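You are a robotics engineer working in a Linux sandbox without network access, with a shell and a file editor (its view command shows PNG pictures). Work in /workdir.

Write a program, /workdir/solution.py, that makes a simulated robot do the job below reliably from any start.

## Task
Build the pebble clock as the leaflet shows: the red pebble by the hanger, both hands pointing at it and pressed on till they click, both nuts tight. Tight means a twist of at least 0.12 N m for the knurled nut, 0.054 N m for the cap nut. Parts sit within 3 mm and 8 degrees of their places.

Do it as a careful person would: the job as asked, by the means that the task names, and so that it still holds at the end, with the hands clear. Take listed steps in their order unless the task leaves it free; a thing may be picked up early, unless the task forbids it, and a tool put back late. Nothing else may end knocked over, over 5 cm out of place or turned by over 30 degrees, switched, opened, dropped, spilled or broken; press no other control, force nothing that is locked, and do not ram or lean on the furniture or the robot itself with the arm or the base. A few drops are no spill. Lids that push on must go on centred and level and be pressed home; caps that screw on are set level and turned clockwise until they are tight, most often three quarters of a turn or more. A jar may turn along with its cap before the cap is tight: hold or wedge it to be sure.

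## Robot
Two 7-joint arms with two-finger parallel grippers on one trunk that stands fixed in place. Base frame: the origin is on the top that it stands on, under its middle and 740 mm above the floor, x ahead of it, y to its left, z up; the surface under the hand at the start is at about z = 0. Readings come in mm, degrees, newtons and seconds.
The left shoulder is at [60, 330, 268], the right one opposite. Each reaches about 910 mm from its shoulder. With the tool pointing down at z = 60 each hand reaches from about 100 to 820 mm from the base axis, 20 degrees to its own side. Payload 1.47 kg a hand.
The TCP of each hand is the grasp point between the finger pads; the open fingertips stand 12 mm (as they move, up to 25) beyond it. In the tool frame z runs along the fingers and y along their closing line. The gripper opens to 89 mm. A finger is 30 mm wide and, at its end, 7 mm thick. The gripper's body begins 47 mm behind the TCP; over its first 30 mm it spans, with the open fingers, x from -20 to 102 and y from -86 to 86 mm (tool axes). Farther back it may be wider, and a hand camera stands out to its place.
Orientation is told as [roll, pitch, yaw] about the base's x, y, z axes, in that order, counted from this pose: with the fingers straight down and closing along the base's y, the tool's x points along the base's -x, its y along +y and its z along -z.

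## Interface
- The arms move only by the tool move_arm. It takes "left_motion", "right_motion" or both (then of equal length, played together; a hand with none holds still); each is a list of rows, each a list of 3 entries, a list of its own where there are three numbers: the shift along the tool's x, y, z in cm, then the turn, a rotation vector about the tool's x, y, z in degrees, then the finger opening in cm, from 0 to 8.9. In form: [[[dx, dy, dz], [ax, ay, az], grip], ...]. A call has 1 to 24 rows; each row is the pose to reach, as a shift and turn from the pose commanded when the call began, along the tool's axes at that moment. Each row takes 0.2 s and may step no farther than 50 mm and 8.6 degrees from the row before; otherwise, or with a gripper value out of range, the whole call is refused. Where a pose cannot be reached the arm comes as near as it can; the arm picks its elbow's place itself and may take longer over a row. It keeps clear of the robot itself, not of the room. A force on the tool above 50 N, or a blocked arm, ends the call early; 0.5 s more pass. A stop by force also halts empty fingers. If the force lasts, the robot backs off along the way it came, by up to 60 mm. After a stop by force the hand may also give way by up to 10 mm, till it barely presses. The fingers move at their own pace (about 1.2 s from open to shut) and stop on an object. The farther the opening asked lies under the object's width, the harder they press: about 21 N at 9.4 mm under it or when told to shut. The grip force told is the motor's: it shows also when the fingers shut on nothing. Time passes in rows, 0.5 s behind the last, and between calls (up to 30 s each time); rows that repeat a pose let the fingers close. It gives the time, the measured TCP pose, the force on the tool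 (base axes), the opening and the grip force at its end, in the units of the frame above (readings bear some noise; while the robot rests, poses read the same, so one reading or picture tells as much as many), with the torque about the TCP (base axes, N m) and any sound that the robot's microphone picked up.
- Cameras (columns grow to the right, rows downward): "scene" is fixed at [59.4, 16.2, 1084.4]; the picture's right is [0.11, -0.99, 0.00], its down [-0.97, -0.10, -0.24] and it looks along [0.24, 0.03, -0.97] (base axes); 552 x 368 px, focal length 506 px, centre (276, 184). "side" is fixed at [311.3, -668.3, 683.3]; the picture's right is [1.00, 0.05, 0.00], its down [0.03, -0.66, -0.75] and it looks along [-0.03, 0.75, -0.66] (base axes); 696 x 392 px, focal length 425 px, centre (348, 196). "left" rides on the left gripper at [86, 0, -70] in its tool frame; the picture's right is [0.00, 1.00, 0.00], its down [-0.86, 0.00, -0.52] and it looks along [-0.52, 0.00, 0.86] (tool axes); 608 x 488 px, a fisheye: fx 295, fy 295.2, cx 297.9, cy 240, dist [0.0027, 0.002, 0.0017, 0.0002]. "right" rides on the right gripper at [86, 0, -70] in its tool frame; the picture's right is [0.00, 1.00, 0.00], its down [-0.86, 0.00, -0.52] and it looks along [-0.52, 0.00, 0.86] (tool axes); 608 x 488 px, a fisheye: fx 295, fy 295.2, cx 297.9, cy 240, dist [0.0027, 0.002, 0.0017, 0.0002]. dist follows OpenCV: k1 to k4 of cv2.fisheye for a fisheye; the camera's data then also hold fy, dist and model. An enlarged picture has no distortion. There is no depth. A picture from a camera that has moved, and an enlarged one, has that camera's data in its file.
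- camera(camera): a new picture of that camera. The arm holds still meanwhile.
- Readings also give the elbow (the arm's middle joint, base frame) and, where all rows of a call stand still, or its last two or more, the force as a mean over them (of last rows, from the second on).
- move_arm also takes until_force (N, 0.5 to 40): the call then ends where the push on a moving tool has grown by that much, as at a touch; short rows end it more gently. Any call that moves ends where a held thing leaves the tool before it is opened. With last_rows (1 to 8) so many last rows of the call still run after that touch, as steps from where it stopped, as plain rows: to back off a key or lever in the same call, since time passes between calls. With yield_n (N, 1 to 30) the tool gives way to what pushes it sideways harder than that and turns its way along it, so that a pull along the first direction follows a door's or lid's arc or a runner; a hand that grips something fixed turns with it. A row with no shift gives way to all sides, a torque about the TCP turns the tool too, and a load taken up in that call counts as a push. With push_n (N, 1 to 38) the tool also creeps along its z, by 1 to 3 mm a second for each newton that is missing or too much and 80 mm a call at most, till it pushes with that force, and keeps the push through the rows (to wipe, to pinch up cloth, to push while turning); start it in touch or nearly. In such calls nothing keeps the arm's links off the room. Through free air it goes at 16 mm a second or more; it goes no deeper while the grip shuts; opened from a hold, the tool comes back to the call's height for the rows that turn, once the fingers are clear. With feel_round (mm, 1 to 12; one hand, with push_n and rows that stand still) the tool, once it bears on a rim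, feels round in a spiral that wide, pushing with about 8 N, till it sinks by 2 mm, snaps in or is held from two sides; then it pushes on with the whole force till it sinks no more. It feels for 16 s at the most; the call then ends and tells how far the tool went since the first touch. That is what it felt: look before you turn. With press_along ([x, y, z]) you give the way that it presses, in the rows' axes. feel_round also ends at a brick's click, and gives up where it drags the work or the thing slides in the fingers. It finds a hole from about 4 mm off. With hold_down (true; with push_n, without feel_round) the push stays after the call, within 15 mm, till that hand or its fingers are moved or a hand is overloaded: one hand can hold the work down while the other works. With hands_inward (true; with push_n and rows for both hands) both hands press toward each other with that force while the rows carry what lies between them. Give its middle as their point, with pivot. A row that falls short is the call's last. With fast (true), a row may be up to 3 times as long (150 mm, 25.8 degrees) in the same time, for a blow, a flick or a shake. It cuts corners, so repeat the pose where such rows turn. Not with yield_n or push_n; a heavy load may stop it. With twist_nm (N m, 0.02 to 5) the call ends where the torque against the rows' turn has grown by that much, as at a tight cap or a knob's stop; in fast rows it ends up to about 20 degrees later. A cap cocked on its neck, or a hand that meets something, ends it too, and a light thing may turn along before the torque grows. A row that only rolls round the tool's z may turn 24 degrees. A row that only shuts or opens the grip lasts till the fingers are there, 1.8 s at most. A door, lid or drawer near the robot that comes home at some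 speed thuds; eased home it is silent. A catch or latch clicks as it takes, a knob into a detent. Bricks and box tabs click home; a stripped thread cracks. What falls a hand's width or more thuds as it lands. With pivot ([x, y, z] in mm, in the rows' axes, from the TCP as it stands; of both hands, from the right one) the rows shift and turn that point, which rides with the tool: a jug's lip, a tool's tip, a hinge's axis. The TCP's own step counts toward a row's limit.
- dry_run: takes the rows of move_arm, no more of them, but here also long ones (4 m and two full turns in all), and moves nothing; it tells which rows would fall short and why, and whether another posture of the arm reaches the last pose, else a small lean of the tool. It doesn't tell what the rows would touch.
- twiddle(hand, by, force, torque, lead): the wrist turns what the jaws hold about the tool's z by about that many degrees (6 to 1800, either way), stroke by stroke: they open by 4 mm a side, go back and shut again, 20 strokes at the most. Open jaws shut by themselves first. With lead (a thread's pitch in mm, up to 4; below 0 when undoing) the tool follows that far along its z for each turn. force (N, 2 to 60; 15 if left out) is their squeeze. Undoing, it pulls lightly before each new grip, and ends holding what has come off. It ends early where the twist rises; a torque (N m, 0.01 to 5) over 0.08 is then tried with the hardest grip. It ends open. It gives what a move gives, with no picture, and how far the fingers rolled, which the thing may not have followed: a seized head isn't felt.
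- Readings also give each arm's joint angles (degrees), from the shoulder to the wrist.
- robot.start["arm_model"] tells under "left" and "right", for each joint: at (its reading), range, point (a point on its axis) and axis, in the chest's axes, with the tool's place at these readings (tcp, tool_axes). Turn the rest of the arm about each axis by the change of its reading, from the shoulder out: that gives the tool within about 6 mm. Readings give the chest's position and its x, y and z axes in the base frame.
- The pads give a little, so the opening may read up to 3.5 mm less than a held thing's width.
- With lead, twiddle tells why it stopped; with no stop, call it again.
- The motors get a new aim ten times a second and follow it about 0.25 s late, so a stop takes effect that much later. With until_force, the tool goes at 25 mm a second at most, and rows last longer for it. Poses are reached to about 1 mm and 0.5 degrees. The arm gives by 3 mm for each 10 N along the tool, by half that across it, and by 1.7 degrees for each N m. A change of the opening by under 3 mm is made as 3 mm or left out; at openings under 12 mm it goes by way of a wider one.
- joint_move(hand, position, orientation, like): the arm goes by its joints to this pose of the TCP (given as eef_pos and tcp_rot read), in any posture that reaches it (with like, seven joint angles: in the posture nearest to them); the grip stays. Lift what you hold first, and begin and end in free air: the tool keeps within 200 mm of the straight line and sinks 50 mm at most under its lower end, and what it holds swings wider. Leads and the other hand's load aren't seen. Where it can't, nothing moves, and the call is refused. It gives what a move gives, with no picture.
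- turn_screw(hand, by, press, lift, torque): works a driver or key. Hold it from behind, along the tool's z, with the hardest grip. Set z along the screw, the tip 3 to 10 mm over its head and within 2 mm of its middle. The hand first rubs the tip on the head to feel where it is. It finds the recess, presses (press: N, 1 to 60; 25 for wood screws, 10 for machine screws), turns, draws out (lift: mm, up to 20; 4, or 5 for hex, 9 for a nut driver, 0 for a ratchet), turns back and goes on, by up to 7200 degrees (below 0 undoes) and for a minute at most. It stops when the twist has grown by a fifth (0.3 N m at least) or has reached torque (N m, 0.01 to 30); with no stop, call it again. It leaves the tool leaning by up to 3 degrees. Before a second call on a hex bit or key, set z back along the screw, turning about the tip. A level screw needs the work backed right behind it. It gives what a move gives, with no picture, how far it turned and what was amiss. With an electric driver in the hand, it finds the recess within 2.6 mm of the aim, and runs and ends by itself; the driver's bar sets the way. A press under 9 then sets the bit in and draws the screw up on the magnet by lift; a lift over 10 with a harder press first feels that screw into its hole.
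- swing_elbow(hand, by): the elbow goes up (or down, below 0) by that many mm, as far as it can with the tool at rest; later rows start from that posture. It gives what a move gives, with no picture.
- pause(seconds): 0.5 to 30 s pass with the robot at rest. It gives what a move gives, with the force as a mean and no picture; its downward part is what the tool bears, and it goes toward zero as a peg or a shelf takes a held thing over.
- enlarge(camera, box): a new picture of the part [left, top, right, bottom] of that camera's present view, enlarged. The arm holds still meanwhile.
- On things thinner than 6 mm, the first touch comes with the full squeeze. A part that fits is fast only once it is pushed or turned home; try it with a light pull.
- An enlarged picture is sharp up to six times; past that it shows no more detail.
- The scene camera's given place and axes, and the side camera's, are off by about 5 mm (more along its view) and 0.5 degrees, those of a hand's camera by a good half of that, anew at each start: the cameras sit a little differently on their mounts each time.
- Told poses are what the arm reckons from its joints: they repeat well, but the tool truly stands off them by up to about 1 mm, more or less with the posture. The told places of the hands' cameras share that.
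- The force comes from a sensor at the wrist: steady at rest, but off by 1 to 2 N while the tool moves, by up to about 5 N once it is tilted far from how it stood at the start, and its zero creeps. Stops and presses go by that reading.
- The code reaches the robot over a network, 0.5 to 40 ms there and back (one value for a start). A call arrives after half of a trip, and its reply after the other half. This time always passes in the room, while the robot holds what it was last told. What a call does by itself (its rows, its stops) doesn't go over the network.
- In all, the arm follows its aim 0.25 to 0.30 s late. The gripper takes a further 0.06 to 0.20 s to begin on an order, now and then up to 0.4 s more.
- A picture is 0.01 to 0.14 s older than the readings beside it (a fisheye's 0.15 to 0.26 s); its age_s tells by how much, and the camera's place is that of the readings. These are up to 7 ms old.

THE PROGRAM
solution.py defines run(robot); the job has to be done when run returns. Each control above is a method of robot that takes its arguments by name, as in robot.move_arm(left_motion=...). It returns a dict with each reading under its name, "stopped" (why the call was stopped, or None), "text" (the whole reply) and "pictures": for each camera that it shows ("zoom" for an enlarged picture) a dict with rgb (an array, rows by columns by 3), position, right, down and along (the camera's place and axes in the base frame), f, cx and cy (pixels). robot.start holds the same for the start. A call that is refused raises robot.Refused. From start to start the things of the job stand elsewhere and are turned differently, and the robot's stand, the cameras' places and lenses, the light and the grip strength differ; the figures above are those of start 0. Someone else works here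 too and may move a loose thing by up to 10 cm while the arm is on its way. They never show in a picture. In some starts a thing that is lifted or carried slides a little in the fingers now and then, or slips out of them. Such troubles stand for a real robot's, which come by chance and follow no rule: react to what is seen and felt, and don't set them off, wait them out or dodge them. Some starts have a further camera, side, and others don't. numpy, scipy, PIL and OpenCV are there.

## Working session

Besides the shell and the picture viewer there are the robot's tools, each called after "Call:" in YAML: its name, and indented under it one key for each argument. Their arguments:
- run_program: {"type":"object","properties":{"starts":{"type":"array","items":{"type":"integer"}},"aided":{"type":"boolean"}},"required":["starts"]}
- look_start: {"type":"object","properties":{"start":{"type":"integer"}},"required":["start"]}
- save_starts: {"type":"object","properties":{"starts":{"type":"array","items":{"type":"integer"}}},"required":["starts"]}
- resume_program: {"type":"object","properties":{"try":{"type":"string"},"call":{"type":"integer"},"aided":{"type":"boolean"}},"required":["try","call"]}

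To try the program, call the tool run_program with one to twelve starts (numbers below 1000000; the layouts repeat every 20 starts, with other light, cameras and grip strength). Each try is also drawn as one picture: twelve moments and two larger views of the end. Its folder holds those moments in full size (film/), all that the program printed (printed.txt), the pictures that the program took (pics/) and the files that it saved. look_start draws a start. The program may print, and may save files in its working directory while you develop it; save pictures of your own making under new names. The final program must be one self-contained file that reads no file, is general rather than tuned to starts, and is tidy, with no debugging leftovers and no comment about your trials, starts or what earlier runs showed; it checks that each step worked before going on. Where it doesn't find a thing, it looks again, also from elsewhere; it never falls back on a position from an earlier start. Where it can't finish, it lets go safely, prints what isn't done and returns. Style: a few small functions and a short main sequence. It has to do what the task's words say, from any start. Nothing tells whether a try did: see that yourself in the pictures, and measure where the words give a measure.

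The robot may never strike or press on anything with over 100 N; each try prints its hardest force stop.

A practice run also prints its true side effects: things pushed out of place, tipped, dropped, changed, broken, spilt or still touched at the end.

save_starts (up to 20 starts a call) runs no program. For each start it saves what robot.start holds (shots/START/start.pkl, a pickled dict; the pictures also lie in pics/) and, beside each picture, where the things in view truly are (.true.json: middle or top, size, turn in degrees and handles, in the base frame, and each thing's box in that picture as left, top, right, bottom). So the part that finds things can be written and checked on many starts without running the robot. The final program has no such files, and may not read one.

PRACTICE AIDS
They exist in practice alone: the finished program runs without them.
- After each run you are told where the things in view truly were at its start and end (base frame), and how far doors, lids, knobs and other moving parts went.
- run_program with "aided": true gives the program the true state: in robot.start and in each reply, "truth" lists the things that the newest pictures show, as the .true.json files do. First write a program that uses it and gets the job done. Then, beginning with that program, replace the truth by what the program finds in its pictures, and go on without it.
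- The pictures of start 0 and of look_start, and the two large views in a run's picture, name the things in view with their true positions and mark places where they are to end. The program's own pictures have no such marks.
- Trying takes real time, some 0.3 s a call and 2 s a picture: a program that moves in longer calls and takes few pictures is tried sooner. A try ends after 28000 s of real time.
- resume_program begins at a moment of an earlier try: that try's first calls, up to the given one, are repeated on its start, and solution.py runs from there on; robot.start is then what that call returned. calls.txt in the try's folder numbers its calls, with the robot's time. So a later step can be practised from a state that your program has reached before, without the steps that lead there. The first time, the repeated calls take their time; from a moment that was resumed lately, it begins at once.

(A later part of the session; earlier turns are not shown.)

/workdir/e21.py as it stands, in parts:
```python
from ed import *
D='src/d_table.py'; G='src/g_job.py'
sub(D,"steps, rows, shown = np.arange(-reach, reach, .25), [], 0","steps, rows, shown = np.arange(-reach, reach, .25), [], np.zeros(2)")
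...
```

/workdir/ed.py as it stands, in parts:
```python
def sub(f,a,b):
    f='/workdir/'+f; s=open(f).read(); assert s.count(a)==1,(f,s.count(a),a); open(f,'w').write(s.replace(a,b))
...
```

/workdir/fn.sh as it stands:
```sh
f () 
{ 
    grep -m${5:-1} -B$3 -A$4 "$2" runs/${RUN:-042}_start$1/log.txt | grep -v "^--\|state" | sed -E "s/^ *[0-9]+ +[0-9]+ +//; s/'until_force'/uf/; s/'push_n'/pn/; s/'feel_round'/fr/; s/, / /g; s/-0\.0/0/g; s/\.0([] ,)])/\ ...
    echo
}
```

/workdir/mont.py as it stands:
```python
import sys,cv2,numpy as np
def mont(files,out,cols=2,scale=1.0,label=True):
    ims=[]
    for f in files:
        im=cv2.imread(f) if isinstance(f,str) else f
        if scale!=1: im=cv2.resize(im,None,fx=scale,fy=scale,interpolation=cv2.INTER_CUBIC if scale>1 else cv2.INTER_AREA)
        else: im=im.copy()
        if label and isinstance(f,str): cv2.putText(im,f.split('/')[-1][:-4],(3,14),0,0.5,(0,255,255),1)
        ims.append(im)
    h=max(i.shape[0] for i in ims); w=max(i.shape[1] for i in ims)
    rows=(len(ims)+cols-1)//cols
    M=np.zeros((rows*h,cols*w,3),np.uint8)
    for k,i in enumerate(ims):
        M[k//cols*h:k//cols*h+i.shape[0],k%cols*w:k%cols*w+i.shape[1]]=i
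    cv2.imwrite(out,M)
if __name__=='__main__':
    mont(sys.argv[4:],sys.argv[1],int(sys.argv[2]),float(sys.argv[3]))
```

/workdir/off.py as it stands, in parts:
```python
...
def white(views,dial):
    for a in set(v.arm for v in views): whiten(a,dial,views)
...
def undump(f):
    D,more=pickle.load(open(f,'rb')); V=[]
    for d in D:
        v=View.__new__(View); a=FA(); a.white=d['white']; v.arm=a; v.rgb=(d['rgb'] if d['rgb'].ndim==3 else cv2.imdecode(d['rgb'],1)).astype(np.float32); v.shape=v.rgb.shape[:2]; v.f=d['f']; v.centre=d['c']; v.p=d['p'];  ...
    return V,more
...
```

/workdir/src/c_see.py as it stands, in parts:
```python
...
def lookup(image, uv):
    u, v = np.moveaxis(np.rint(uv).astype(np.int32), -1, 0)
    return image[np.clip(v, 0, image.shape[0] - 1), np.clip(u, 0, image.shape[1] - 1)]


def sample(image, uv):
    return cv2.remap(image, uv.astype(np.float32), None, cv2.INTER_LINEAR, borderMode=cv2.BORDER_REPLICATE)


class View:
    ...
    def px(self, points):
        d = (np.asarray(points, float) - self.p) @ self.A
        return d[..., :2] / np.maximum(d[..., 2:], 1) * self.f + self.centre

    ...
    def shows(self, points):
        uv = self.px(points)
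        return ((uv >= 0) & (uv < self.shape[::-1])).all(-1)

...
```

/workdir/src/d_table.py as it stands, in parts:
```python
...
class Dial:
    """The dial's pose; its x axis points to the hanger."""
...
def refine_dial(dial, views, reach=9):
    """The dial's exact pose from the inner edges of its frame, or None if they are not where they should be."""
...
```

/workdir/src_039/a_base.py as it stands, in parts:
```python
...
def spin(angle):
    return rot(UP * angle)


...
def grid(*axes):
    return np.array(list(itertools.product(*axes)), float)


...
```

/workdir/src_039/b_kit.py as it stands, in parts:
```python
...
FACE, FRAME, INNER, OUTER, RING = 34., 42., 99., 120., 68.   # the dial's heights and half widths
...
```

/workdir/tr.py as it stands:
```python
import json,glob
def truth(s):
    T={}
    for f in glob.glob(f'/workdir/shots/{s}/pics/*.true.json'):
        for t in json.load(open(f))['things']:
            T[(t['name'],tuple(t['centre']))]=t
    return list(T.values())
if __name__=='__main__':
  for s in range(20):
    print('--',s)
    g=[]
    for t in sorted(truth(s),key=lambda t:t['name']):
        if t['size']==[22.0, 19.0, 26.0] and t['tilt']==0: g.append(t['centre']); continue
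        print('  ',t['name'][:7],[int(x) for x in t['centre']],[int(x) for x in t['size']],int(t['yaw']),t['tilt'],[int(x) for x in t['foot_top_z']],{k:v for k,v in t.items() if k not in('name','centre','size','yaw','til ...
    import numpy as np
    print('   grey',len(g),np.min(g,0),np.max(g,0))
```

```bash
cd /workdir && sed -n 300,402p src/g_job.py; cat ed.py; cat off.py
```

```text
            if search is not None:
                arm.push(8 if search else 4, **search)
        raise Trouble(f'the {kind} does not go on')

    def fasten(self, plan):
        """Screws or presses the held part home and lets go of it."""
        arm, kind = plan.arm, plan.part.kind
        if 'hand' in kind and not arm.clicks:
            self.aim(arm, plan.held.moved(*arm.pose()))
        R = upright(plan.held.moved(*arm.pose()).R)
        if kind.endswith('nut'):
            arm.push(4)
            return self.tighten(arm, plan.seat, plan.place[2])
        self.press(arm, (10,) if 'pebble' in kind else (12, 16, 20))
        self.release(arm, plan.grasp.opening)
        return self.check(arm, plan.seat, R, firm='pebble' in kind)

    def aim(self, arm, part):
        """Turns a hand that is still loose on the shaft till it points to the hanger."""
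        for _ in range(4):
            part = self.inspect(arm, part, np.eye(3), (.7, .7, 1, 3, 3, 10)) or part
            (p, R), error = arm.pose(), self.table.misaim(part)
            if abs(error) < 2:
                return
            turns = [spin(a) for a in np.linspace(0, error, int(abs(error) / 7) + 2)[1:]]
            if arm.move(*[(part.p + turn @ (p - part.p), turn @ R) for turn in turns], rest=2, twist_nm=.25):
                break
            part = Part(part.kind, part.p, turns[-1] @ part.R)
        raise Trouble(f'the {part.kind} does not turn to the hanger')

    def press(self, arm, forces):
        """Presses down with each of the forces in turn, till something clicks."""
        for force in forces:
            if not arm.clicks:
                arm.push(force)
        arm.push(1)

    def tighten(self, arm, seat, seated):
        """Turns a nut till it is tight and lets go; seated is the TCP's height with the nut home."""
        kind, (p, R) = seat[0], arm.pose()
        fit, opening = FITS[kind], 2 * SHAPES[kind][0][:, 0].max() + 10
        for _ in range(10):
            reply = arm.call('twiddle', hand=arm.name, by=540, force=18, torque=fit.torque, lead=fit.pitch)
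            arm.opening = opening
            if 'rose to the torque' in (reply['stopped'] or ''):
                self.release(arm, opening)
                return self.check(arm, seat, np.eye(3), firm=True)
            arm.align(np.r_[p[:2], seated + fit.pitch], tool(heading(arm.pose()[1][:, 1]) - 90))
        self.release(arm, opening)
        if kind == 'knurled nut':       # its thread takes from one side only
            return self.find_again(Part(kind, self.table.dial.seat(*seat), DOWN))
        raise Trouble(f'the {kind} does not get tight')

    def check(self, arm, seat, R, firm):
        """Looks at a part that should be on its seat, turned like this, and notes if it is home."""
        table, kind = self.table, seat[0]
        self.sight_dial(arm)
        expected = Part(kind, table.dial.seat(*seat), R)
        part = self.inspect(arm, expected, np.eye(3), (.7, .7, 3, 2, 2, 15))
        clicked = 'hand' in kind and arm.clicks
        if not (clicked or part and table.is_home(part, seat)):
            part = self.find_again(expected)
        table.take(part)
        if clicked or firm and table.is_home(part, seat):
            table.fit(part or expected, seat)
        else:
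            table.loose.append(part)

    def hover(self, p, opening, leans=(0,)):
        """Brings the handier arm over a place for its fingertips, and gives the tool's pose for that place."""
        space, hand, options = Space(self.table.heights()), gripper_points(opening, opening), []
        for arm, yaw, lean in itertools.product(self.arms, YAWS, leans):
            R = tool(yaw, lean)
            tcp = p - R @ [-14 * np.sign(lean), 0, TIP]
            options.append((space.crowding(tcp, R, hand) + abs(lean) + 4 * arm.parked + self.noise(), (arm, tcp, R)))
        choice = cheapest(options, lambda arm, tcp, R: [(arm.strain(tcp, R), (arm, tcp, R))])[1]
        if choice is None:
            raise Trouble('a part is out of reach')
        arm, tcp, R = choice
        arm.opening, arm.clicks = opening, 0
        self.go(arm, arm.above(tcp, R), R)
        return choice

    def drive_home(self, part, seat):
        """Presses or screws home a part that sits on its seat already."""
        kind, fit, nut = part.kind, FITS[part.kind], part.kind.endswith('nut')
        _, radius, top = SHAPES[kind][0].max(0)
        opening, tcp = (2 * round(radius + 5), TIP - fit.reach) if nut else (8, TIP + top)
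        self.table.take(part)
        arm, _, R = self.hover(part.p + UP * (tcp - TIP), opening)
        self.sight_dial(arm)
        home = self.table.dial.seat(*seat) + UP * tcp
        arm.align(np.r_[home[:2], part.p[2] + tcp + 4], R)
        if nut:
            arm.touch(np.r_[home[:2], max(part.p[2] + tcp, home[2] + fit.pitch)], R)
            return self.tighten(arm, seat, home[2])
        arm.touch(home - 2 * UP, R)
        self.press(arm, (12,) if 'pebble' in kind else (14, 19, 24, 30))
        self.release(arm, opening)
        return self.check(arm, seat, part.R, firm=True)

    def nudge(self, part):
        """Rolls a part that the fingers cannot get round towards more room, under a fingertip."""
def sub(f,a,b):
    f='/workdir/'+f; s=open(f).read(); assert s.count(a)==1,(f,s.count(a),a); open(f,'w').write(s.replace(a,b))
def cut(f,a,b,new):
    f='/workdir/'+f; s=open(f).read(); assert s.count(a)==1,(f,s.count(a),a); i=s.index(a); j=s.index(b,i) if b else len(s); open(f,'w').write(s[:i]+new+s[j:])
import glob,pickle,time,sys
exec(''.join(open(f).read() for f in sorted(glob.glob('/workdir/src/[a-g]_*.py'))))
from tr import truth
from mont import mont
class FA:
    def __init__(s): s.mount=np.zeros(6); s.bias=np.zeros(3); s.white=np.full(3,200.)
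    def pose(s): return s._p
    def gap(s): return s._g
def old(f,arm,gap=88.8):
    d=pickle.load(open(f,'rb')); arm._p=d['pose']; arm._g=gap; A=d['A']
    return View(dict(rgb=d['rgb'],f=d['f'],cx=d['c'][0],cy=d['c'][1],position=d['p'],right=A[:,0],down=A[:,1],along=A[:,2]),arm)
def white(views,dial):
    for a in set(v.arm for v in views): whiten(a,dial,views)
def fake(s):
    r=SimpleNamespace(start=pickle.load(open(f'shots/{s}/start.pkl','rb')),Refused=KeyError); return Builder(r)
def undump(f):
    D,more=pickle.load(open(f,'rb')); V=[]
    for d in D:
        v=View.__new__(View); a=FA(); a.white=d['white']; v.arm=a; v.rgb=(d['rgb'] if d['rgb'].ndim==3 else cv2.imdecode(d['rgb'],1)).astype(np.float32); v.shape=v.rgb.shape[:2]; v.f=d['f']; v.centre=d['c']; v.p=d['p']; v.A=d['A']; v.pose=d['pose']; v.gap=d['gap']; v.hid=d['hid']; v.told=(v.p,v.A); v.pale=np.ones(v.shape,bool); v.hidden=v.cover([grid(*box)@v.pose[1].T+v.pose[0] for box in gripper_boxes(v.gap)[:7]]); V.append(v)
    return V,more
def draw(v,parts=(),mask=None):
    im=v.rgb[:,:,::-1].astype(np.uint8).copy()
    if mask is not None: cv2.drawContours(im,contours(mask),-1,(0,255,0),1)
    for q in parts:
        cv2.drawContours(im,contours(v.cover(q.pieces())),-1,(0,0,255),1)
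    return im

def untab(d):
    t=Table(); t.dial=Dial(*d['dial']); t.blocks=d['blocks']; t.posts=d['posts']; t.loose=[Part(*x) for x in d['parts']]; return t
def load(run,n=None):
    import zlib,base64
    F=sorted(glob.glob(f'/workdir/runs/{run}*/*.state')); f=F[0] if n is None else F[n] if n<=0 else [x for x in F if x.endswith('%04d.state'%n)][0]
    d=pickle.loads(zlib.decompress(base64.b64decode(open(f,'rb').read()))); b=fake(int(f.split('_start')[1].split('/')[0])%20); t=b.table
    t.dial,t.blocks,t.posts=Dial(*d['dial']),d['blocks'],d['posts']; t.wall_heights=cv2.imdecode(np.frombuffer(d['walls'],np.uint8),0).astype(np.float32)*2
    t.loose=[Part(*q) for q in d['loose']]; t.fitted={k:Part(*q) for k,q in d['fitted'].items()}; return b
_pm=plan_move; COST=[]
def plan_move(*a):
    r=_pm(*a); COST.append(round(float(r[0]),1)); return r
def show(p):
    c=COST[:]; COST.clear()
    if p is None: return print('  none',c)
    h=p.part.within(p.pick,p.grasp.R); b=h.pieces()[p.grasp.piece]; hold=min(min(15-abs(c[0]),TIP-c[2]) for c in [b[abs(b[:,1]-s)<.4].mean(0) for s in (b[:,1].min(),b[:,1].max())])
    q=p.arm.solve(p.place,p.R)
    print('  ',p.part.kind[:6],p.part.p.round(),'t%.0f'%p.part.tilt(),p.arm.name[0],'yaw %.0f lean %.0f off %.1f dep %.1f hold %.1f'%(heading(p.grasp.R[:,1])-90,p.grasp.lean,h.p[0],TIP-h.p[2],hold),'PEG' if p.grasp.piece else 'seat' if p.seat else 'rest',p.place.round(),'t%.0f'%h.moved(p.place,p.R).tilt(),c,q.round() if p.grasp.piece else '')
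def plan(b,part):
    seats=[s for st in STEPS for s in st if s[0]==part.kind and s not in b.table.fitted]; t=time.time()
    p=plan_part(b.arms,b.table,part,seats,b.noise); show(p)
    if p and p.grasp.piece:
        held=part.within(p.pick,p.grasp.R); sol=[grid(*box)@p.R.T+p.place for box in gripper_boxes(6)]; b.table.take(part)
        show(plan_part([p.arm.other],b.table,held.moved(p.place,p.R),seats,b.noise,sol)); b.table.loose.append(part)
    return p
```

```bash
cd /workdir && . ./fn.sh; RUN=042 W=220 f 0 'the dial has moved' 8 3 2; ls runs/042_start0 | grep -i nodial
```

```text
inspect #506 grey p [360.6 98.2 43] t0 h-122 n 70 sc 0.85 fill 0.93 OK ('d' [0.9 0.8 -0.3] [0 1 8]) | true d[0.5 0 -0.2] t0 y-113.0
FITTED grey p [361.5 99 42.7] t1 h-115 8
PLAN grey p [320 366.6 29.1] t0 h-129 l yaw -87 lean 0 roll 0 off 0 depth 7.2 w 20.9 hold 5 -> [59 -34] [354 31 61] yaw -117 tip 0 t0 short 0 cost [18.7] 3.3s
inspect #509 grey p [320 366.6 29.1] t0 h-129 n 70 sc 0.87 fill 0.99 OK ('d' [-0.2 -0.3 0] [0 0 -3]) | true d[0.8 0.3 0.2] t0 y-129.0
#514 l 3 {uf: 4} [319.4 366.8 46.8] [0 0 -87] F [0.5 0.8 0.1] g30.0/0 
#515 l 1 {} [319.4 366.8 46.9] [0 0 -87] F [0.6 0.7 0.1] g20.4/17 
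#516 l 3 {uf: 6} [318.5 366.2 110.6] [0 0 -87] F [0.8 0.6 -0.3] g20.4/16 
Looking again: the dial has moved
#520 l 1 {uf: 4} [354.6 30.4 135.7] [0 0 -117] F [0.8 0.7 -0.1] g20.4/17 
route l [355 30 136] [504 375 111] [[343 88 136] [456 346 120]]
#524 l 2 {uf: 3} [503.6 375.3 37.3] [0 0 -87] F [0.8 0.5 0.4] g20.4/16  STOP2 touch
inspect #613 grey p [260.5 14.2 43] t0 h-170 n 48 sc 0.84 fill 0.99 OK ('d' [0.3 0.2 -0.1] [0 0 2]) | true d[-0.1 0.4 0.1] t0 y-170.0
FITTED grey p [260.9 14.4 42.9] t0 h-168 10
PLAN grey p [376 310.8 29.3] t0 h-177 l yaw -133 lean 0 roll 0 off 0 depth 7.2 w 21.1 hold 5 -> [59 -34] [354 32 61] yaw -118 tip 0 t0 short 0 cost [9.2] 2.4s
inspect #617 grey p [376 310.8 29.3] t0 h-177 n 69 sc 0.83 fill 0.99 OK ('d' [-0.3 -0.4 0] [0 0 -2]) | true d[-0.3 0.4 0.4] t0 y-177.0
#619 l 3 {uf: 4} [374.9 311.1 46.5] [0 0 -133] F [0.7 1.1 0.5] g30.4/0 
#620 l 1 {} [374.8 311 46.4] [0 0 -133] F [0.8 1 0.5] g20.8/17 
#621 l 3 {uf: 6} [375.3 311.4 110] [0 0 -133] F [0.8 0.9 -0.1] g20.8/16 
Looking again: the dial has moved
#625 l 1 {uf: 4} [354.1 32.4 135.4] [0 0 -118] F [1 0.7 -0.3] g20.8/17 
route l [354 32 135] [549 466 110] [[332 146 135] [430 363 110]]
#629 l 2 {uf: 3} [549.2 465.3 37.8] [0 0 -133] F [1 0.9 0.3] g20.4/16 

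0519_nodial.jpg
0519_nodial.pk
0578_nodial.jpg
0578_nodial.pk
0592_nodial.jpg
0592_nodial.pk
0624_nodial.jpg
0624_nodial.pk
0814_nodial.jpg
0814_nodial.pk
0912_nodial.jpg
0912_nodial.pk
0991_nodial.jpg
0991_nodial.pk
1080_nodial.jpg
1080_nodial.pk
1140_nodial.jpg
1140_nodial.pk
1200_nodial.jpg
1200_nodial.pk
```

```bash
cd /workdir && python3 -c "
import cv2,glob,numpy as np
F=sorted(glob.glob('runs/042_start0/*nodial.jpg'))[:6]
I=[cv2.resize(cv2.imread(f),(450,450)) for f in F]
cv2.imwrite('/tmp/m.png',np.vstack([np.hstack(I[:3]),np.hstack(I[3:6])]))"; ls runs/042_start*/*nodial.jpg
```

```text
runs/042_start0/0519_nodial.jpg
runs/042_start0/0578_nodial.jpg
runs/042_start0/0592_nodial.jpg
runs/042_start0/0624_nodial.jpg
runs/042_start0/0814_nodial.jpg
runs/042_start0/0912_nodial.jpg
runs/042_start0/0991_nodial.jpg
runs/042_start0/1080_nodial.jpg
runs/042_start0/1140_nodial.jpg
runs/042_start0/1200_nodial.jpg
runs/042_start8/0029_nodial.jpg
```

View /tmp/m.png

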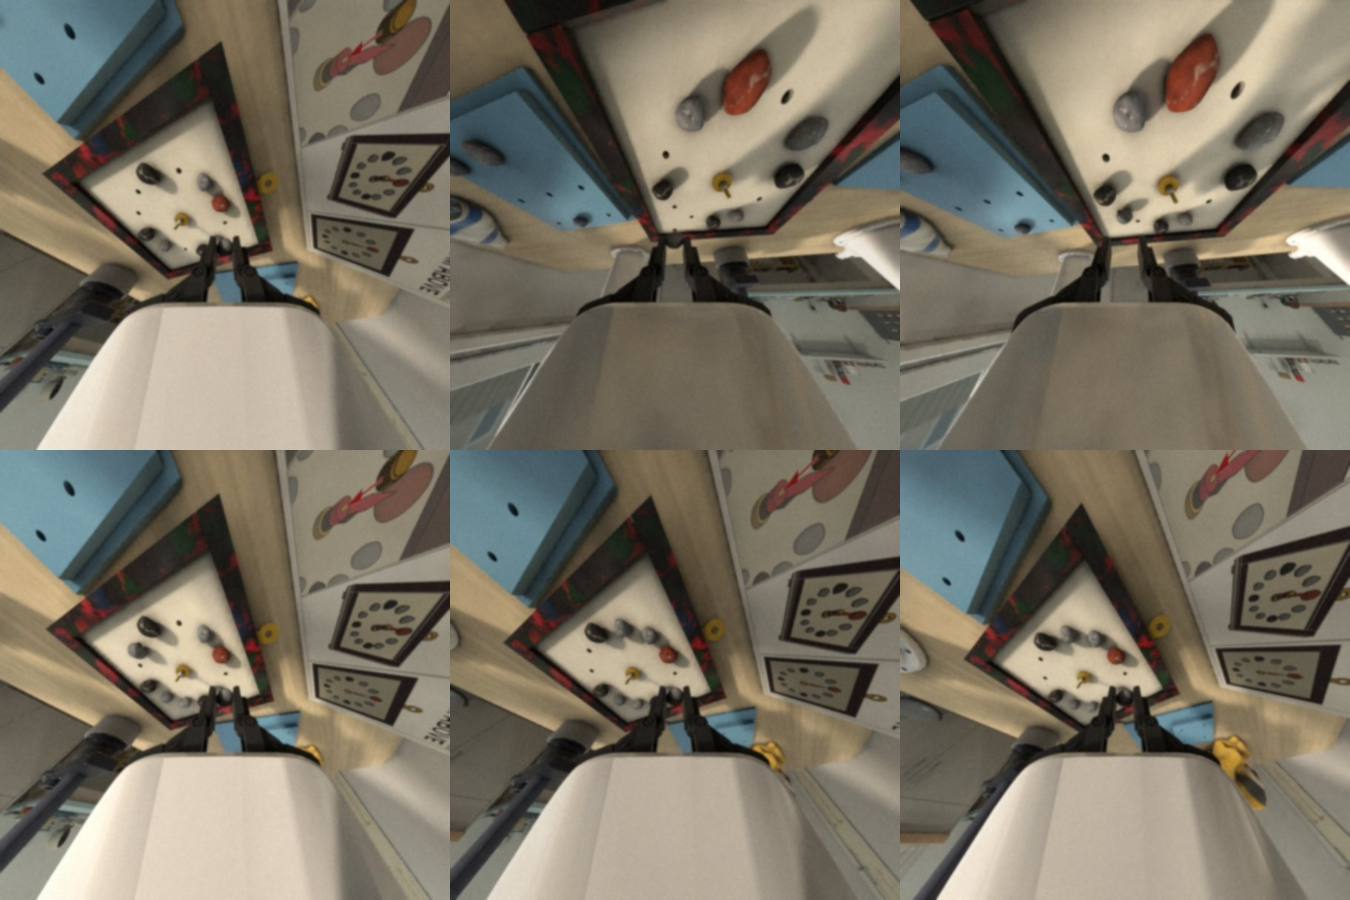

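```bash
cd /workdir && cat > t30.py <<'E'
from off import *
for f in sorted(glob.glob('runs/042_start0/*nodial.pk')):
    V,m=undump(f); dial=Dial(*m['dial']); print(f[-14:],np.round(m['dial'],1),V[0].arm.white.round(),V[0].p.round(), round(V[0].f))
    reach=16
    steps=np.arange(-reach,reach,.25)
    for view,side in itertools.product(V,(0,90,180,270)):
        R = dial.R @ spin(side)
        z = FRAME if (view.p - dial.p) @ R[:, 0] > INNER else FACE
        along = np.arange(-84, 85, 4.)
        scan = grid(along, INNER + steps, [z])[:, [1, 0, 2]].reshape(len(along), -1, 3) @ R.T + dial.p
        profile = sample(view.rgb[..., 1] / view.arm.white[1], view.px(scan))
        fall = -gaussian_filter1d(profile, 4, order=1)
        clear = view.shows(scan).all(1) & ~lookup(view.hidden, view.px(scan)).any(1)
        good = clear & (fall.max(1) > .012)
        print('  ',side,z,clear.sum(),good.sum(),np.round(np.median(fall.max(1)[clear]),4) if clear.any() else '',steps[fall.argmax(1)][clear][::4])
E
python3 t30.py | head -42
```

```text
0519_nodial.pk [299.2  69.1 355.3   0. ] [212. 199. 170.] [395. 108. 184.] 142
   0 34.0 43 43 0.0278 [1.   1.   1.25 1.25 1.25 1.25 1.25 1.25 1.   1.25 1.25]
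   90 34.0 43 43 0.0198 [  0.25  -0.25 -10.25 -10.25 -10.25 -10.25 -10.25 -10.5  -10.25 -10.25
 -10.75]
   180 34.0 43 39 0.015 [-5.5  -5.25 -3.5   0.    0.    1.25  0.75  1.    1.25  0.75  0.75]
   270 34.0 13 8 0.0148 [ 0.25  0.25 -8.75  0.25]
0578_nodial.pk [294.3  64.6 355.    0. ] [212. 199. 170.] [373. 110. 153.] 142
   0 34.0 0 0  []
   90 34.0 43 42 0.0164 [ 5.   -5.   -4.75 -4.75 -4.5  -4.5  -5.25 -4.75 -5.   -4.75 -4.75]
   180 34.0 40 25 0.0127 [ -5.25 -13.75  -7.75  -5.5   -3.5   -4.    -4.25  -4.5   -4.25  -4.25]
   270 34.0 34 34 0.0216 [-4.5  -4.5  -4.75 -4.5  -5.   -4.75 -5.   -5.   -5.  ]
0592_nodial.pk [293.7  64.6 355.1   0. ] [212. 199. 170.] [370. 103. 141.] 142
   0 34.0 0 0  []
   90 34.0 42 42 0.0194 [ 5.5  -4.5  -4.5  -4.5  -4.5  -4.5  -4.5  -4.75 -4.5  -4.5  -5.  ]
   180 34.0 39 33 0.0142 [-4.5  -4.25 -5.75 -5.   -4.   -4.   -4.75 -4.75 -4.   -4.  ]
   270 34.0 32 32 0.024 [-4.25 -4.5  -4.5  -4.5  -4.25 -4.5  -4.75 -5.  ]
0624_nodial.pk [299.2  70.1 355.3   0. ] [212. 199. 170.] [397. 110. 183.] 142
   0 34.0 43 43 0.0305 [0.75 0.75 1.   1.   1.   1.   1.   0.5  0.75 0.75 0.75]
   90 34.0 43 43 0.0211 [ -1.    -0.5  -11.5  -11.5  -11.5  -11.5  -11.25 -11.5  -11.25 -11.25
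 -11.5 ]
   180 34.0 43 40 0.0151 [ 0.25 -4.75 -4.   -4.5   0.75  1.25  1.25  1.5   1.25  1.5   1.75]
   270 34.0 10 5 0.0107 [ 1.25 15.75  1.25]
0814_nodial.pk [299.5  69.6 355.3   0. ] [212. 199. 170.] [403. 105. 183.] 142
   0 42.0 43 43 0.0279 [0.25 0.5  0.5  0.5  0.25 0.25 0.25 0.   0.25 0.25 0.  ]
   90 34.0 43 43 0.0184 [ -0.5   -0.5  -10.75 -10.75 -10.75 -11.   -10.75 -11.25 -11.25 -11.25
 -10.75]
   180 34.0 43 30 0.0131 [-4.75  0.25 -4.75 -4.25  1.    1.    1.    1.    1.    1.5   1.25]
   270 34.0 8 3 0.0059 [  0.75 -13.75]
0912_nodial.pk [299.2  69.9 355.3   0. ] [212. 199. 170.] [410. 101. 184.] 142
   0 42.0 43 43 0.0302 [0.5  0.75 0.75 0.75 0.75 0.75 0.75 0.5  0.75 0.5  0.5 ]
   90 34.0 43 43 0.0187 [ -0.25  -0.5  -11.   -11.   -11.   -11.   -11.   -11.   -11.   -11.
 -11.  ]
   180 34.0 39 30 0.0138 [ 0.    0.   -4.25  0.75  0.5   1.25  0.75  1.25  0.75  1.  ]
   270 34.0 9 5 0.0142 [  0.5  -12.25   0.5 ]
0991_nodial.pk [298.9  70.  355.3   0. ] [212. 199. 170.] [407. 104. 183.] 142
   0 42.0 43 43 0.0282 [0.75 0.75 1.   1.   0.75 0.75 0.75 0.75 0.75 0.5  0.75]
   90 34.0 43 43 0.018 [  0.    -0.75 -10.5  -10.5  -10.75 -10.5  -10.25 -10.5  -10.75 -10.75
 -10.75]
   180 34.0 41 28 0.0125 [-4.5  -4.75 -0.25 -3.75  1.    1.25  1.5   1.    1.    1.25  1.  ]
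   270 34.0 9 4 0.0097 [ 0.75 -9.5   0.5 ]
1080_nodial.pk [300.   69.5 355.4   0. ] [212. 199. 170.] [397. 110. 183.] 142
   0 34.0 43 43 0.0279 [0.   0.   0.   0.25 0.   0.   0.   0.   0.   0.   0.  ]
```

```bash
cd /workdir && cat > t30.py <<'E'
from off import *
F=sorted(glob.glob('runs/042_start0/*nodial.pk'))
import matplotlib; matplotlib.use('Agg')
import matplotlib.pyplot as plt
fig,ax=plt.subplots(3,4,figsize=(16,9))
for i,f in enumerate([F[0],F[1],F[4]]):
    V,m=undump(f); dial=Dial(299.4,69.8,355.3)
    reach=16
    steps=np.arange(-reach,reach,.25)
    for view,side in itertools.product(V,(0,90,180,270)):
        R = dial.R @ spin(side)
        z = FRAME if (view.p - dial.p) @ R[:, 0] > INNER else FACE
        along = np.arange(-84, 85, 4.)
        scan = grid(along, INNER + steps, [z])[:, [1, 0, 2]].reshape(len(along), -1, 3) @ R.T + dial.p
        profile = sample(view.rgb[..., 1] / view.arm.white[1], view.px(scan))
        clear = view.shows(scan).all(1) & ~lookup(view.hidden, view.px(scan)).any(1)
        for p in profile[clear][::3]: ax[i,side//90].plot(steps,p,lw=.7)
plt.tight_layout(); plt.savefig('/tmp/m.png',dpi=75)
E
python3 t30.py
```

```text
Traceback (most recent call last):
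  File "/workdir/t30.py", line 3, in <module>
    import matplotlib; matplotlib.use('Agg')
    ^^^^^^^^^^^^^^^^^
ModuleNotFoundError: No module named 'matplotlib'
```

View /tmp/m.png

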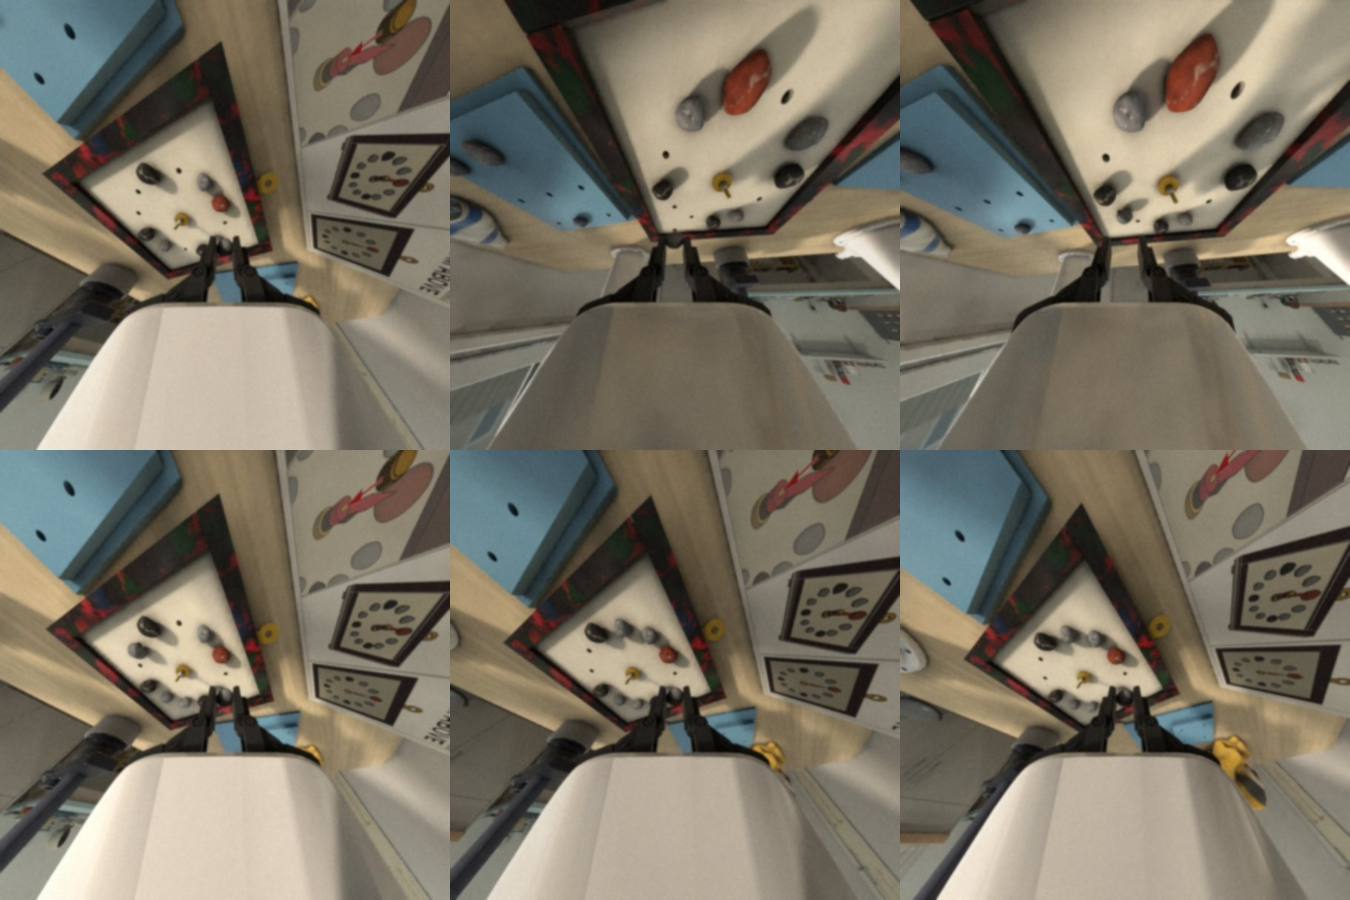

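```bash
cd /workdir && cat > t30.py <<'E'
from off import *
F=sorted(glob.glob('runs/042_start0/*nodial.pk'))
im=np.full((750,1280,3),255,np.uint8)
for i,f in enumerate([F[0],F[1],F[4]]):
    V,m=undump(f); dial=Dial(299.4,69.8,355.3)
    reach=16
    steps=np.arange(-reach,reach,.25)
    for view,side in itertools.product(V,(0,90,180,270)):
        R = dial.R @ spin(side)
        z = FRAME if (view.p - dial.p) @ R[:, 0] > INNER else FACE
        along = np.arange(-84, 85, 4.)
        scan = grid(along, INNER + steps, [z])[:, [1, 0, 2]].reshape(len(along), -1, 3) @ R.T + dial.p
        profile = sample(view.rgb[..., 1] / view.arm.white[1], view.px(scan))
        clear = view.shows(scan).all(1) & ~lookup(view.hidden, view.px(scan)).any(1)
        x0,y0=side//90*320,i*250+240
        for k in (0,.25,.5,.75,1): cv2.line(im,(x0,int(y0-k*200)),(x0+310,int(y0-k*200)),(200,200,200))
        cv2.line(im,(x0+int(16*9.5),y0),(x0+int(16*9.5),y0-220),(0,0,255))
        for p in profile[clear][::3]: cv2.polylines(im,[np.int32(np.c_[x0+(steps+16)*9.5,y0-p*200])],False,(0,0,0))
cv2.imwrite('/tmp/m.png',im)
E
python3 t30.py
```

```text
(no output)
```

View /tmp/m.png

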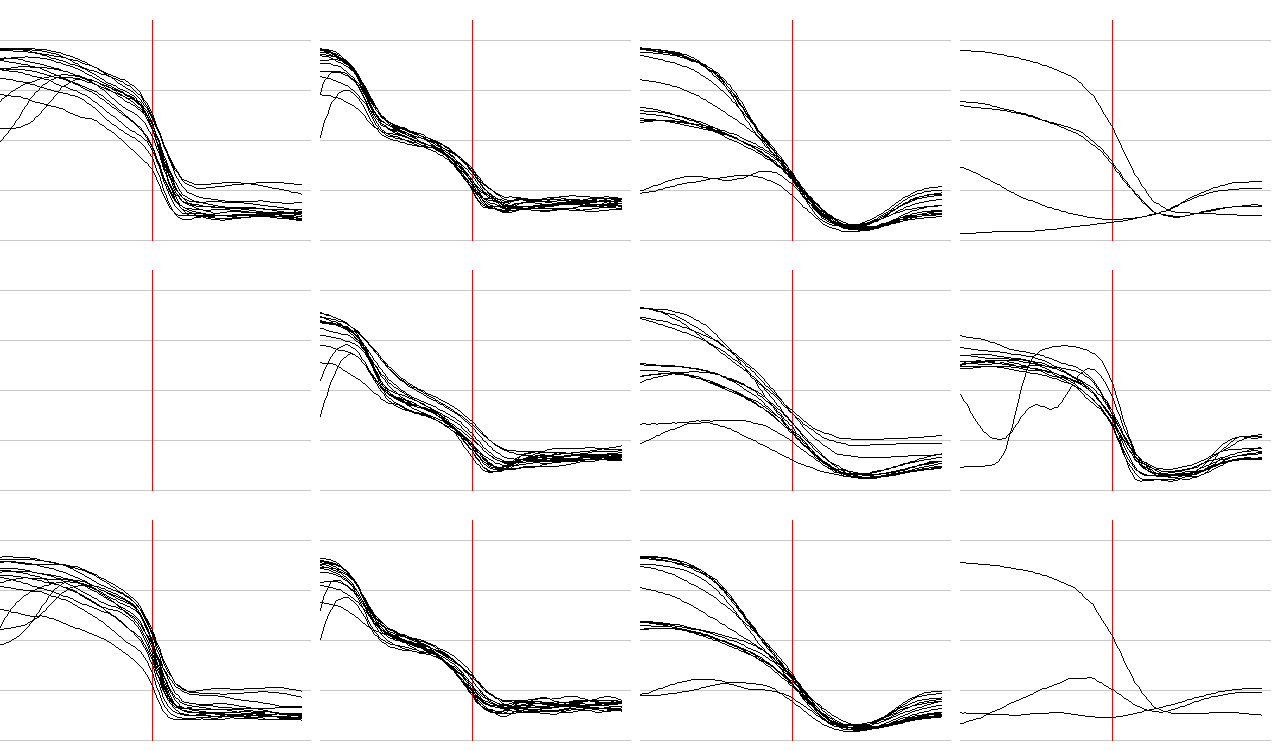

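```bash
cd /workdir && cp -r src src_042 && python3 - <<'E'
from ed import *
sub('src/d_table.py',"""        profile = sample(view.rgb[..., 1] / view.arm.white[1], view.px(scan))
        fall = -gaussian_filter1d(profile, 4, order=1)
""","""        profile = sample(view.rgb[..., 1] / view.arm.white[1], view.px(scan))
        fall = -gaussian_filter1d(profile, 4, order=1)
        rough = steps[(fall / (profile + .05)).argmax(1), None]     # a shadow's edge does not fall as deep
        fall[abs(steps - rough + 1) > 2] = 0
""")
E
cat > t31.py <<'E'
from off import *
for f in sorted(glob.glob('runs/0[34]*/*nodial.pk'))[-24:]:
    V,m=undump(f); dial=Dial(*m['dial'])
    d=refine_dial(dial,V,16); e=d and refine_dial(d,V,3)
    print(f[5:],np.round(m['dial'][:3],1),d and (d.p[:2].round(1),round(d.yaw,1)),e and (e.p[:2].round(1),round(e.yaw,1)))
E
python3 t31.py; grep -h " dial" runs/042_start0/log.txt | awk '{print $4,$5,$7,$9,$10,$11,$12}' | tr -d "[],()" | awk '{printf "%.1f %.1f | ", $1-$4,$2-$5}'
```

```text
039_start2/0436_nodial.pk [222.  36.   9.] (array([223. ,  36.2]), np.float64(8.1)) (array([222.9,  37. ]), np.float64(8.0))
039_start3/0022_nodial.pk [328.  68.  87.] (array([327. ,  69.1]), np.float64(85.5)) (array([326.9,  69. ]), np.float64(85.5))
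039_start3/0058_nodial.pk [328.  68.  87.] (array([327. ,  69.3]), np.float64(85.6)) (array([327. ,  69.6]), np.float64(85.7))
039_start3/0666_nodial.pk [326.  70.  84.] (array([324.8,  70. ]), np.float64(84.9)) (array([324.8,  70. ]), np.float64(84.8))
039_start4/0022_nodial.pk [292.  74.   0.] None None
039_start6/0022_nodial.pk [320.  36.  81.] (array([319.4,  35.9]), np.float64(80.6)) (array([319. ,  36.5]), np.float64(80.6))
039_start7/0022_nodial.pk [278. -18.  81.] (array([279. , -17.6]), np.float64(80.7)) (array([279. , -17.5]), np.float64(80.7))
039_start7/0058_nodial.pk [280. -18.  81.] (array([279.4, -18. ]), np.float64(80.5)) (array([279.4, -18. ]), np.float64(80.5))
039_start7/0313_nodial.pk [278. -20.  81.] (array([277.6, -18.6]), np.float64(80.6)) (array([277.5, -18.7]), np.float64(80.5))
039_start7/0358_nodial.pk [280. -20.  81.] (array([279.5, -20. ]), np.float64(80.4)) (array([279.4, -20. ]), np.float64(80.4))
039_start7/0625_nodial.pk [274. -16.  81.] (array([275.3, -15. ]), np.float64(80.4)) (array([275.5, -15.2]), np.float64(80.6))
039_start7/0653_nodial.pk [276. -16.  81.] (array([276.6, -16. ]), np.float64(80.4)) (array([276.7, -15.5]), np.float64(80.4))
039_start7/0700_nodial.pk [276. -16.  81.] (array([276.2, -16.6]), np.float64(80.7)) (array([276.6, -16.9]), np.float64(80.8))
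042_start0/0519_nodial.pk [299.2  69.1 355.3] (array([299.4,  68.9]), np.float64(355.1)) (array([299.6,  69.1]), np.float64(355.1))
042_start0/0578_nodial.pk [294.3  64.6 355. ] (array([299.8,  69.4]), np.float64(355.0)) (array([300.3,  69.4]), np.float64(355.0))
042_start0/0592_nodial.pk [293.7  64.6 355.1] (array([299.3,  69.5]), np.float64(355.1)) (array([299.7,  69.4]), np.float64(355.1))
042_start0/0624_nodial.pk [299.2  70.1 355.3] (array([299.1,  68.8]), np.float64(355.1)) (array([299.2,  69. ]), np.float64(355.1))
042_start0/0814_nodial.pk [299.5  69.6 355.3] (array([299.3,  69. ]), np.float64(355.2)) (array([299.4,  69.2]), np.float64(355.2))
042_start0/0912_nodial.pk [299.2  69.9 355.3] (array([299.2,  69.4]), np.float64(355.2)) (array([299.4,  69.5]), np.float64(355.2))
042_start0/0991_nodial.pk [298.9  70.  355.3] (array([299. ,  69.6]), np.float64(355.2)) (array([299.3,  69.8]), np.float64(355.3))
042_start0/1080_nodial.pk [300.   69.5 355.4] (array([299. ,  68.8]), np.float64(355.2)) (array([299.2,  69. ]), np.float64(355.1))
042_start0/1140_nodial.pk [299.   70.1 355.2] (array([299.1,  69.3]), np.float64(355.1)) (array([299.2,  69.5]), np.float64(355.1))
042_start0/1200_nodial.pk [299.1  69.9 355.2] (array([299.1,  68.2]), np.float64(355.2)) (array([299.3,  68.4]), np.float64(355.2))
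042_start8/0029_nodial.pk [322.  54.   0.] None None
0.2 0.7 | 0.6 0.4 | -0.5 0.1 | -0.1 0.5 | -0.2 0.5 | 0.2 0.2 | 0.1 0.2 | -0.5 0.6 | 0.1 -0.2 | 0.2 -0.1 | -0.6 0.1 | -0.5 -0.5 | 0.2 0.4 | 0.2 0.4 | 0.2 0.0 | 0.1 0.2 | -0.3 -1.1 | -0.4 -0.2 | 0.0 0.0 | -5.3 -4.7 | -5.9 -4.7 | -0.2 1.0 | -0.4 0.8 | 0.0 0.0 | 0.0 0.2 | -0.1 0.3 | 0.0 0.0 | 0.0 0.0 | 0.0 0.0 | 0.3 0.3 | 0.4 0.2 | 0.0 0.0 | 0.0 0.0 | 0.0 0.0 | -0.2 0.8 | -0.3 0.3 | -0.4 0.1 | 0.2 0.1 | 0.3 0.6 | 0.4 0.5 | 0.2 1.0 | -0.2 1.3 | 0.5 0.8 | 0.6 0.3 | 
```

```bash
cd /workdir && for s in 1 2 5 7 8 10 13; do echo "== $s"; grep -h " dial \[" runs/042_start$s/log.txt | grep true | sed -E 's/.* dial //; s/array//; s/[][,()]/ /g' | awk '{printf "%.1f,%.1f ", $1-$6,$2-$7}'; echo; done
```

```text
== 1
-0.8,-0.6 0.3,-0.8 0.1,-0.9 0.4,-1.0 -0.2,-0.1 -0.4,-0.2 -0.4,-1.0 -0.3,-1.0 -0.2,-0.9 -0.1,-1.0 -0.2,-0.7 -0.4,-1.0 0.7,-1.1 0.9,-1.2 0.1,-0.9 0.3,-1.2 0.4,-0.4 0.5,-0.4 0.6,-0.6 0.5,-0.1 0.4,-0.5 0.2,-0.6 0.1,-0.6 0.0,-0.6 0.7,-1.0 0.8,-0.7 0.5,-0.8 -0.6,-0.6 -0.6,-0.9 -0.5,-1.2 -1.6,0.0 -1.4,0.1 -1.8,-0.4 -1.0,-0.2 
== 2
-0.7,-1.3 -0.2,-0.3 -0.1,-0.5 -0.3,-0.2 -0.1,-0.3 -0.1,-0.2 -1.3,-0.7 -1.1,-0.9 -0.8,-1.2 -0.7,-1.6 -1.0,-0.8 -0.9,-0.3 -0.7,0.2 -1.1,-0.1 -1.2,-2.0 -0.9,-2.2 -0.5,-1.7 -0.6,-1.6 -0.4,0.0 -0.7,0.1 -0.7,-0.7 -0.6,-0.7 0.2,-0.2 0.2,-0.1 -0.6,-0.2 -0.6,-0.1 0.3,-0.3 0.5,-0.3 -0.6,-1.9 -0.6,-1.3 0.7,-1.5 0.6,-1.6 -0.5,-1.1 -1.1,-1.6 
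== 5
-0.8,-0.5 -0.2,-0.6 -0.5,-0.6 0.1,-0.8 -0.2,-0.7 -0.3,-0.4 -0.5,-0.6 -0.5,-0.8 -0.6,-0.8 -0.6,-0.7 0.3,-0.4 0.2,-0.7 -0.5,-1.0 -0.4,-1.2 -0.4,-0.2 0.0,-0.2 -0.4,-0.8 -0.3,-0.6 -0.1,-0.7 -0.2,-0.8 -0.1,-0.9 -0.4,-0.7 0.3,-1.1 0.7,-0.6 0.6,0.1 0.5,0.0 0.3,-0.3 0.3,-0.1 0.8,-0.8 0.5,-0.4 
== 7
-0.6,1.5 -0.6,0.7 -0.9,2.0 -0.8,1.8 -0.5,-0.4 -0.5,-0.5 -0.2,1.4 -0.2,1.5 0.1,0.9 -0.1,1.3 -0.2,1.7 0.0,2.0 -0.5,1.5 -0.7,1.3 -0.3,2.2 -0.2,1.9 -0.5,1.0 -0.3,0.6 1.8,2.2 1.9,2.4 -0.9,0.2 -1.0,0.1 -0.6,1.0 -0.8,1.0 -0.1,0.9 -0.5,1.0 -0.7,0.8 -0.6,0.7 -1.4,1.2 -1.0,0.7 -0.3,0.7 -0.4,0.9 0.0,1.6 0.5,1.0 
== 8
0.8,-0.3 -0.2,-0.3 0.1,-0.6 -0.7,-0.7 1.2,-0.6 0.9,-0.5 1.3,-0.7 1.1,-0.8 0.4,-0.2 0.5,-0.9 0.4,0.0 1.3,-0.4 -0.6,-1.1 0.0,-1.5 -0.1,-0.1 -0.1,-0.6 -0.5,-0.6 -0.7,-0.7 -0.3,0.1 -0.4,-0.2 -0.2,-0.3 -0.2,-0.6 -0.5,-0.2 -0.4,-0.1 0.2,0.1 0.5,0.0 1.0,-0.6 0.7,-0.8 0.6,-0.8 0.3,-0.6 2.1,-0.5 2.7,-0.1 0.7,-0.1 0.4,-0.5 
== 10
1.2,0.2 -0.2,0.2 1.6,0.4 1.5,0.6 1.6,0.6 1.6,0.4 1.2,0.3 1.2,0.3 1.0,0.5 1.0,0.7 1.6,0.4 1.4,0.4 0.7,-0.5 0.9,-0.2 -1.0,0.4 -1.1,0.5 -1.3,-0.4 -0.9,-0.3 -1.1,-0.4 -1.0,-0.8 0.6,0.3 0.6,0.4 0.0,0.5 0.1,0.7 -1.1,0.1 -0.9,0.2 -0.3,0.7 -0.4,0.5 
== 13
-0.2,0.9 -0.5,-0.1 0.3,0.6 0.2,0.7 -0.3,0.9 0.2,0.7 0.2,0.2 0.3,0.7 -0.1,0.9 0.1,0.8 -0.6,0.7 -0.2,0.6 0.1,-0.4 0.0,-0.2 -0.8,-0.3 -0.6,-0.5 -0.6,0.0 -0.3,-0.2 -0.8,-0.1 -0.6,-0.1 -0.7,-0.5 -0.7,-0.5 -0.1,-0.4 0.1,-0.5 -0.6,-0.3 -0.6,-0.2 0.1,-0.6 0.1,-0.6 -1.1,-0.5 -1.1,-0.5 1.1,1.1 1.7,1.2 0.2,0.9 -0.1,0.7 
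```

```bash
cd /workdir && . ./fn.sh; RUN=042 W=220 f 10 'has no free way' 12 8 1; ls runs/042_start10/*.state | tail -2
```

```text
#576 l 5 {pn: 1} [223.1 81.7 60.8] [0 0 64] F [-1.4 -0.4 1.3] g21.9/28 
#577 l 1 {} [222.9 82 60.1] [0 0 64] F [-1.3 -0.6 -0.1] g31.3/0 
dial [281.1 46 0] 357.5 ('true' [281.5 45.5] -2)
inspect #580 grey p [223.7 82.4 43] t0 h175 n 77 sc 0.81 fill 0.99 OK ('d' [0.4 -0.8 0] [0 0 0]) | true d[0.1 -0.4 0.1] t0 y177.0
FITTED grey p [224.1 81.6 43] t0 h176 13
PLAN hour h [205.7 -157.2 7.6] t90 h95 r yaw -85 lean -20 roll 0 off 13.9 depth -2.6 w 9 hold -2.6 -> None [534 -247 31] yaw -145 tip 40 t50 short 1.3 cost [inf 65.7] 1.4s
inspect #586 hour h [205.7 -157.2 7.6] t90 h95 n 120 sc 0.83 fill 0.98 OK ('d' [0.2 0 -0.1] [1 0 0]) | true d[1.4 0.2 0.4] t90 y95.0
#588 r 3 {uf: 4} [206.1 -161 37.7] [0 -20 -85] F [0.3 0 0.4] g17.6/0 [z6 t90 y95]
#589 r 1 {} [206.1 -161 37.9] [0 -20 -85] F [0 -0.1 1] g9.2/28 [z6 t97 y140]
#590 r 3 {uf: 6} [205.7 -161.4 111.8] [0 -20 -85] F [0.3 0 0] g9.2/28 [z80 t96 y140]
route r [206 -161 112] [571 -299 107] None
Looking again: the right arm has no free way
#591 r 1 {uf: 4} [206 -160.7 136.6] [0 -20 -85] F [0.3 -0.2 0.2] g9.2/27 [z105 t96 y140]
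route r [206 -161 137] [571 -299 107] None
Looking again: the right arm has no free way
#592 r 1 {uf: 4} [206.3 -160.4 161.7] [0 -20 -85] F [0.4 -0.2 0.2] g9.2/28 [z130 t96 y140]
route r [206 -160 162] [571 -299 107] None
Looking again: the right arm has no free way
#593 r 1 {uf: 4} [206 -160.6 186.7] [0 -20 -85] F [0.4 -0.1 0.3] g9.2/28 [z155 t96 y140]
route r [206 -161 187] [571 -299 107] None

runs/042_start10/0557.state
runs/042_start10/0580.state
```

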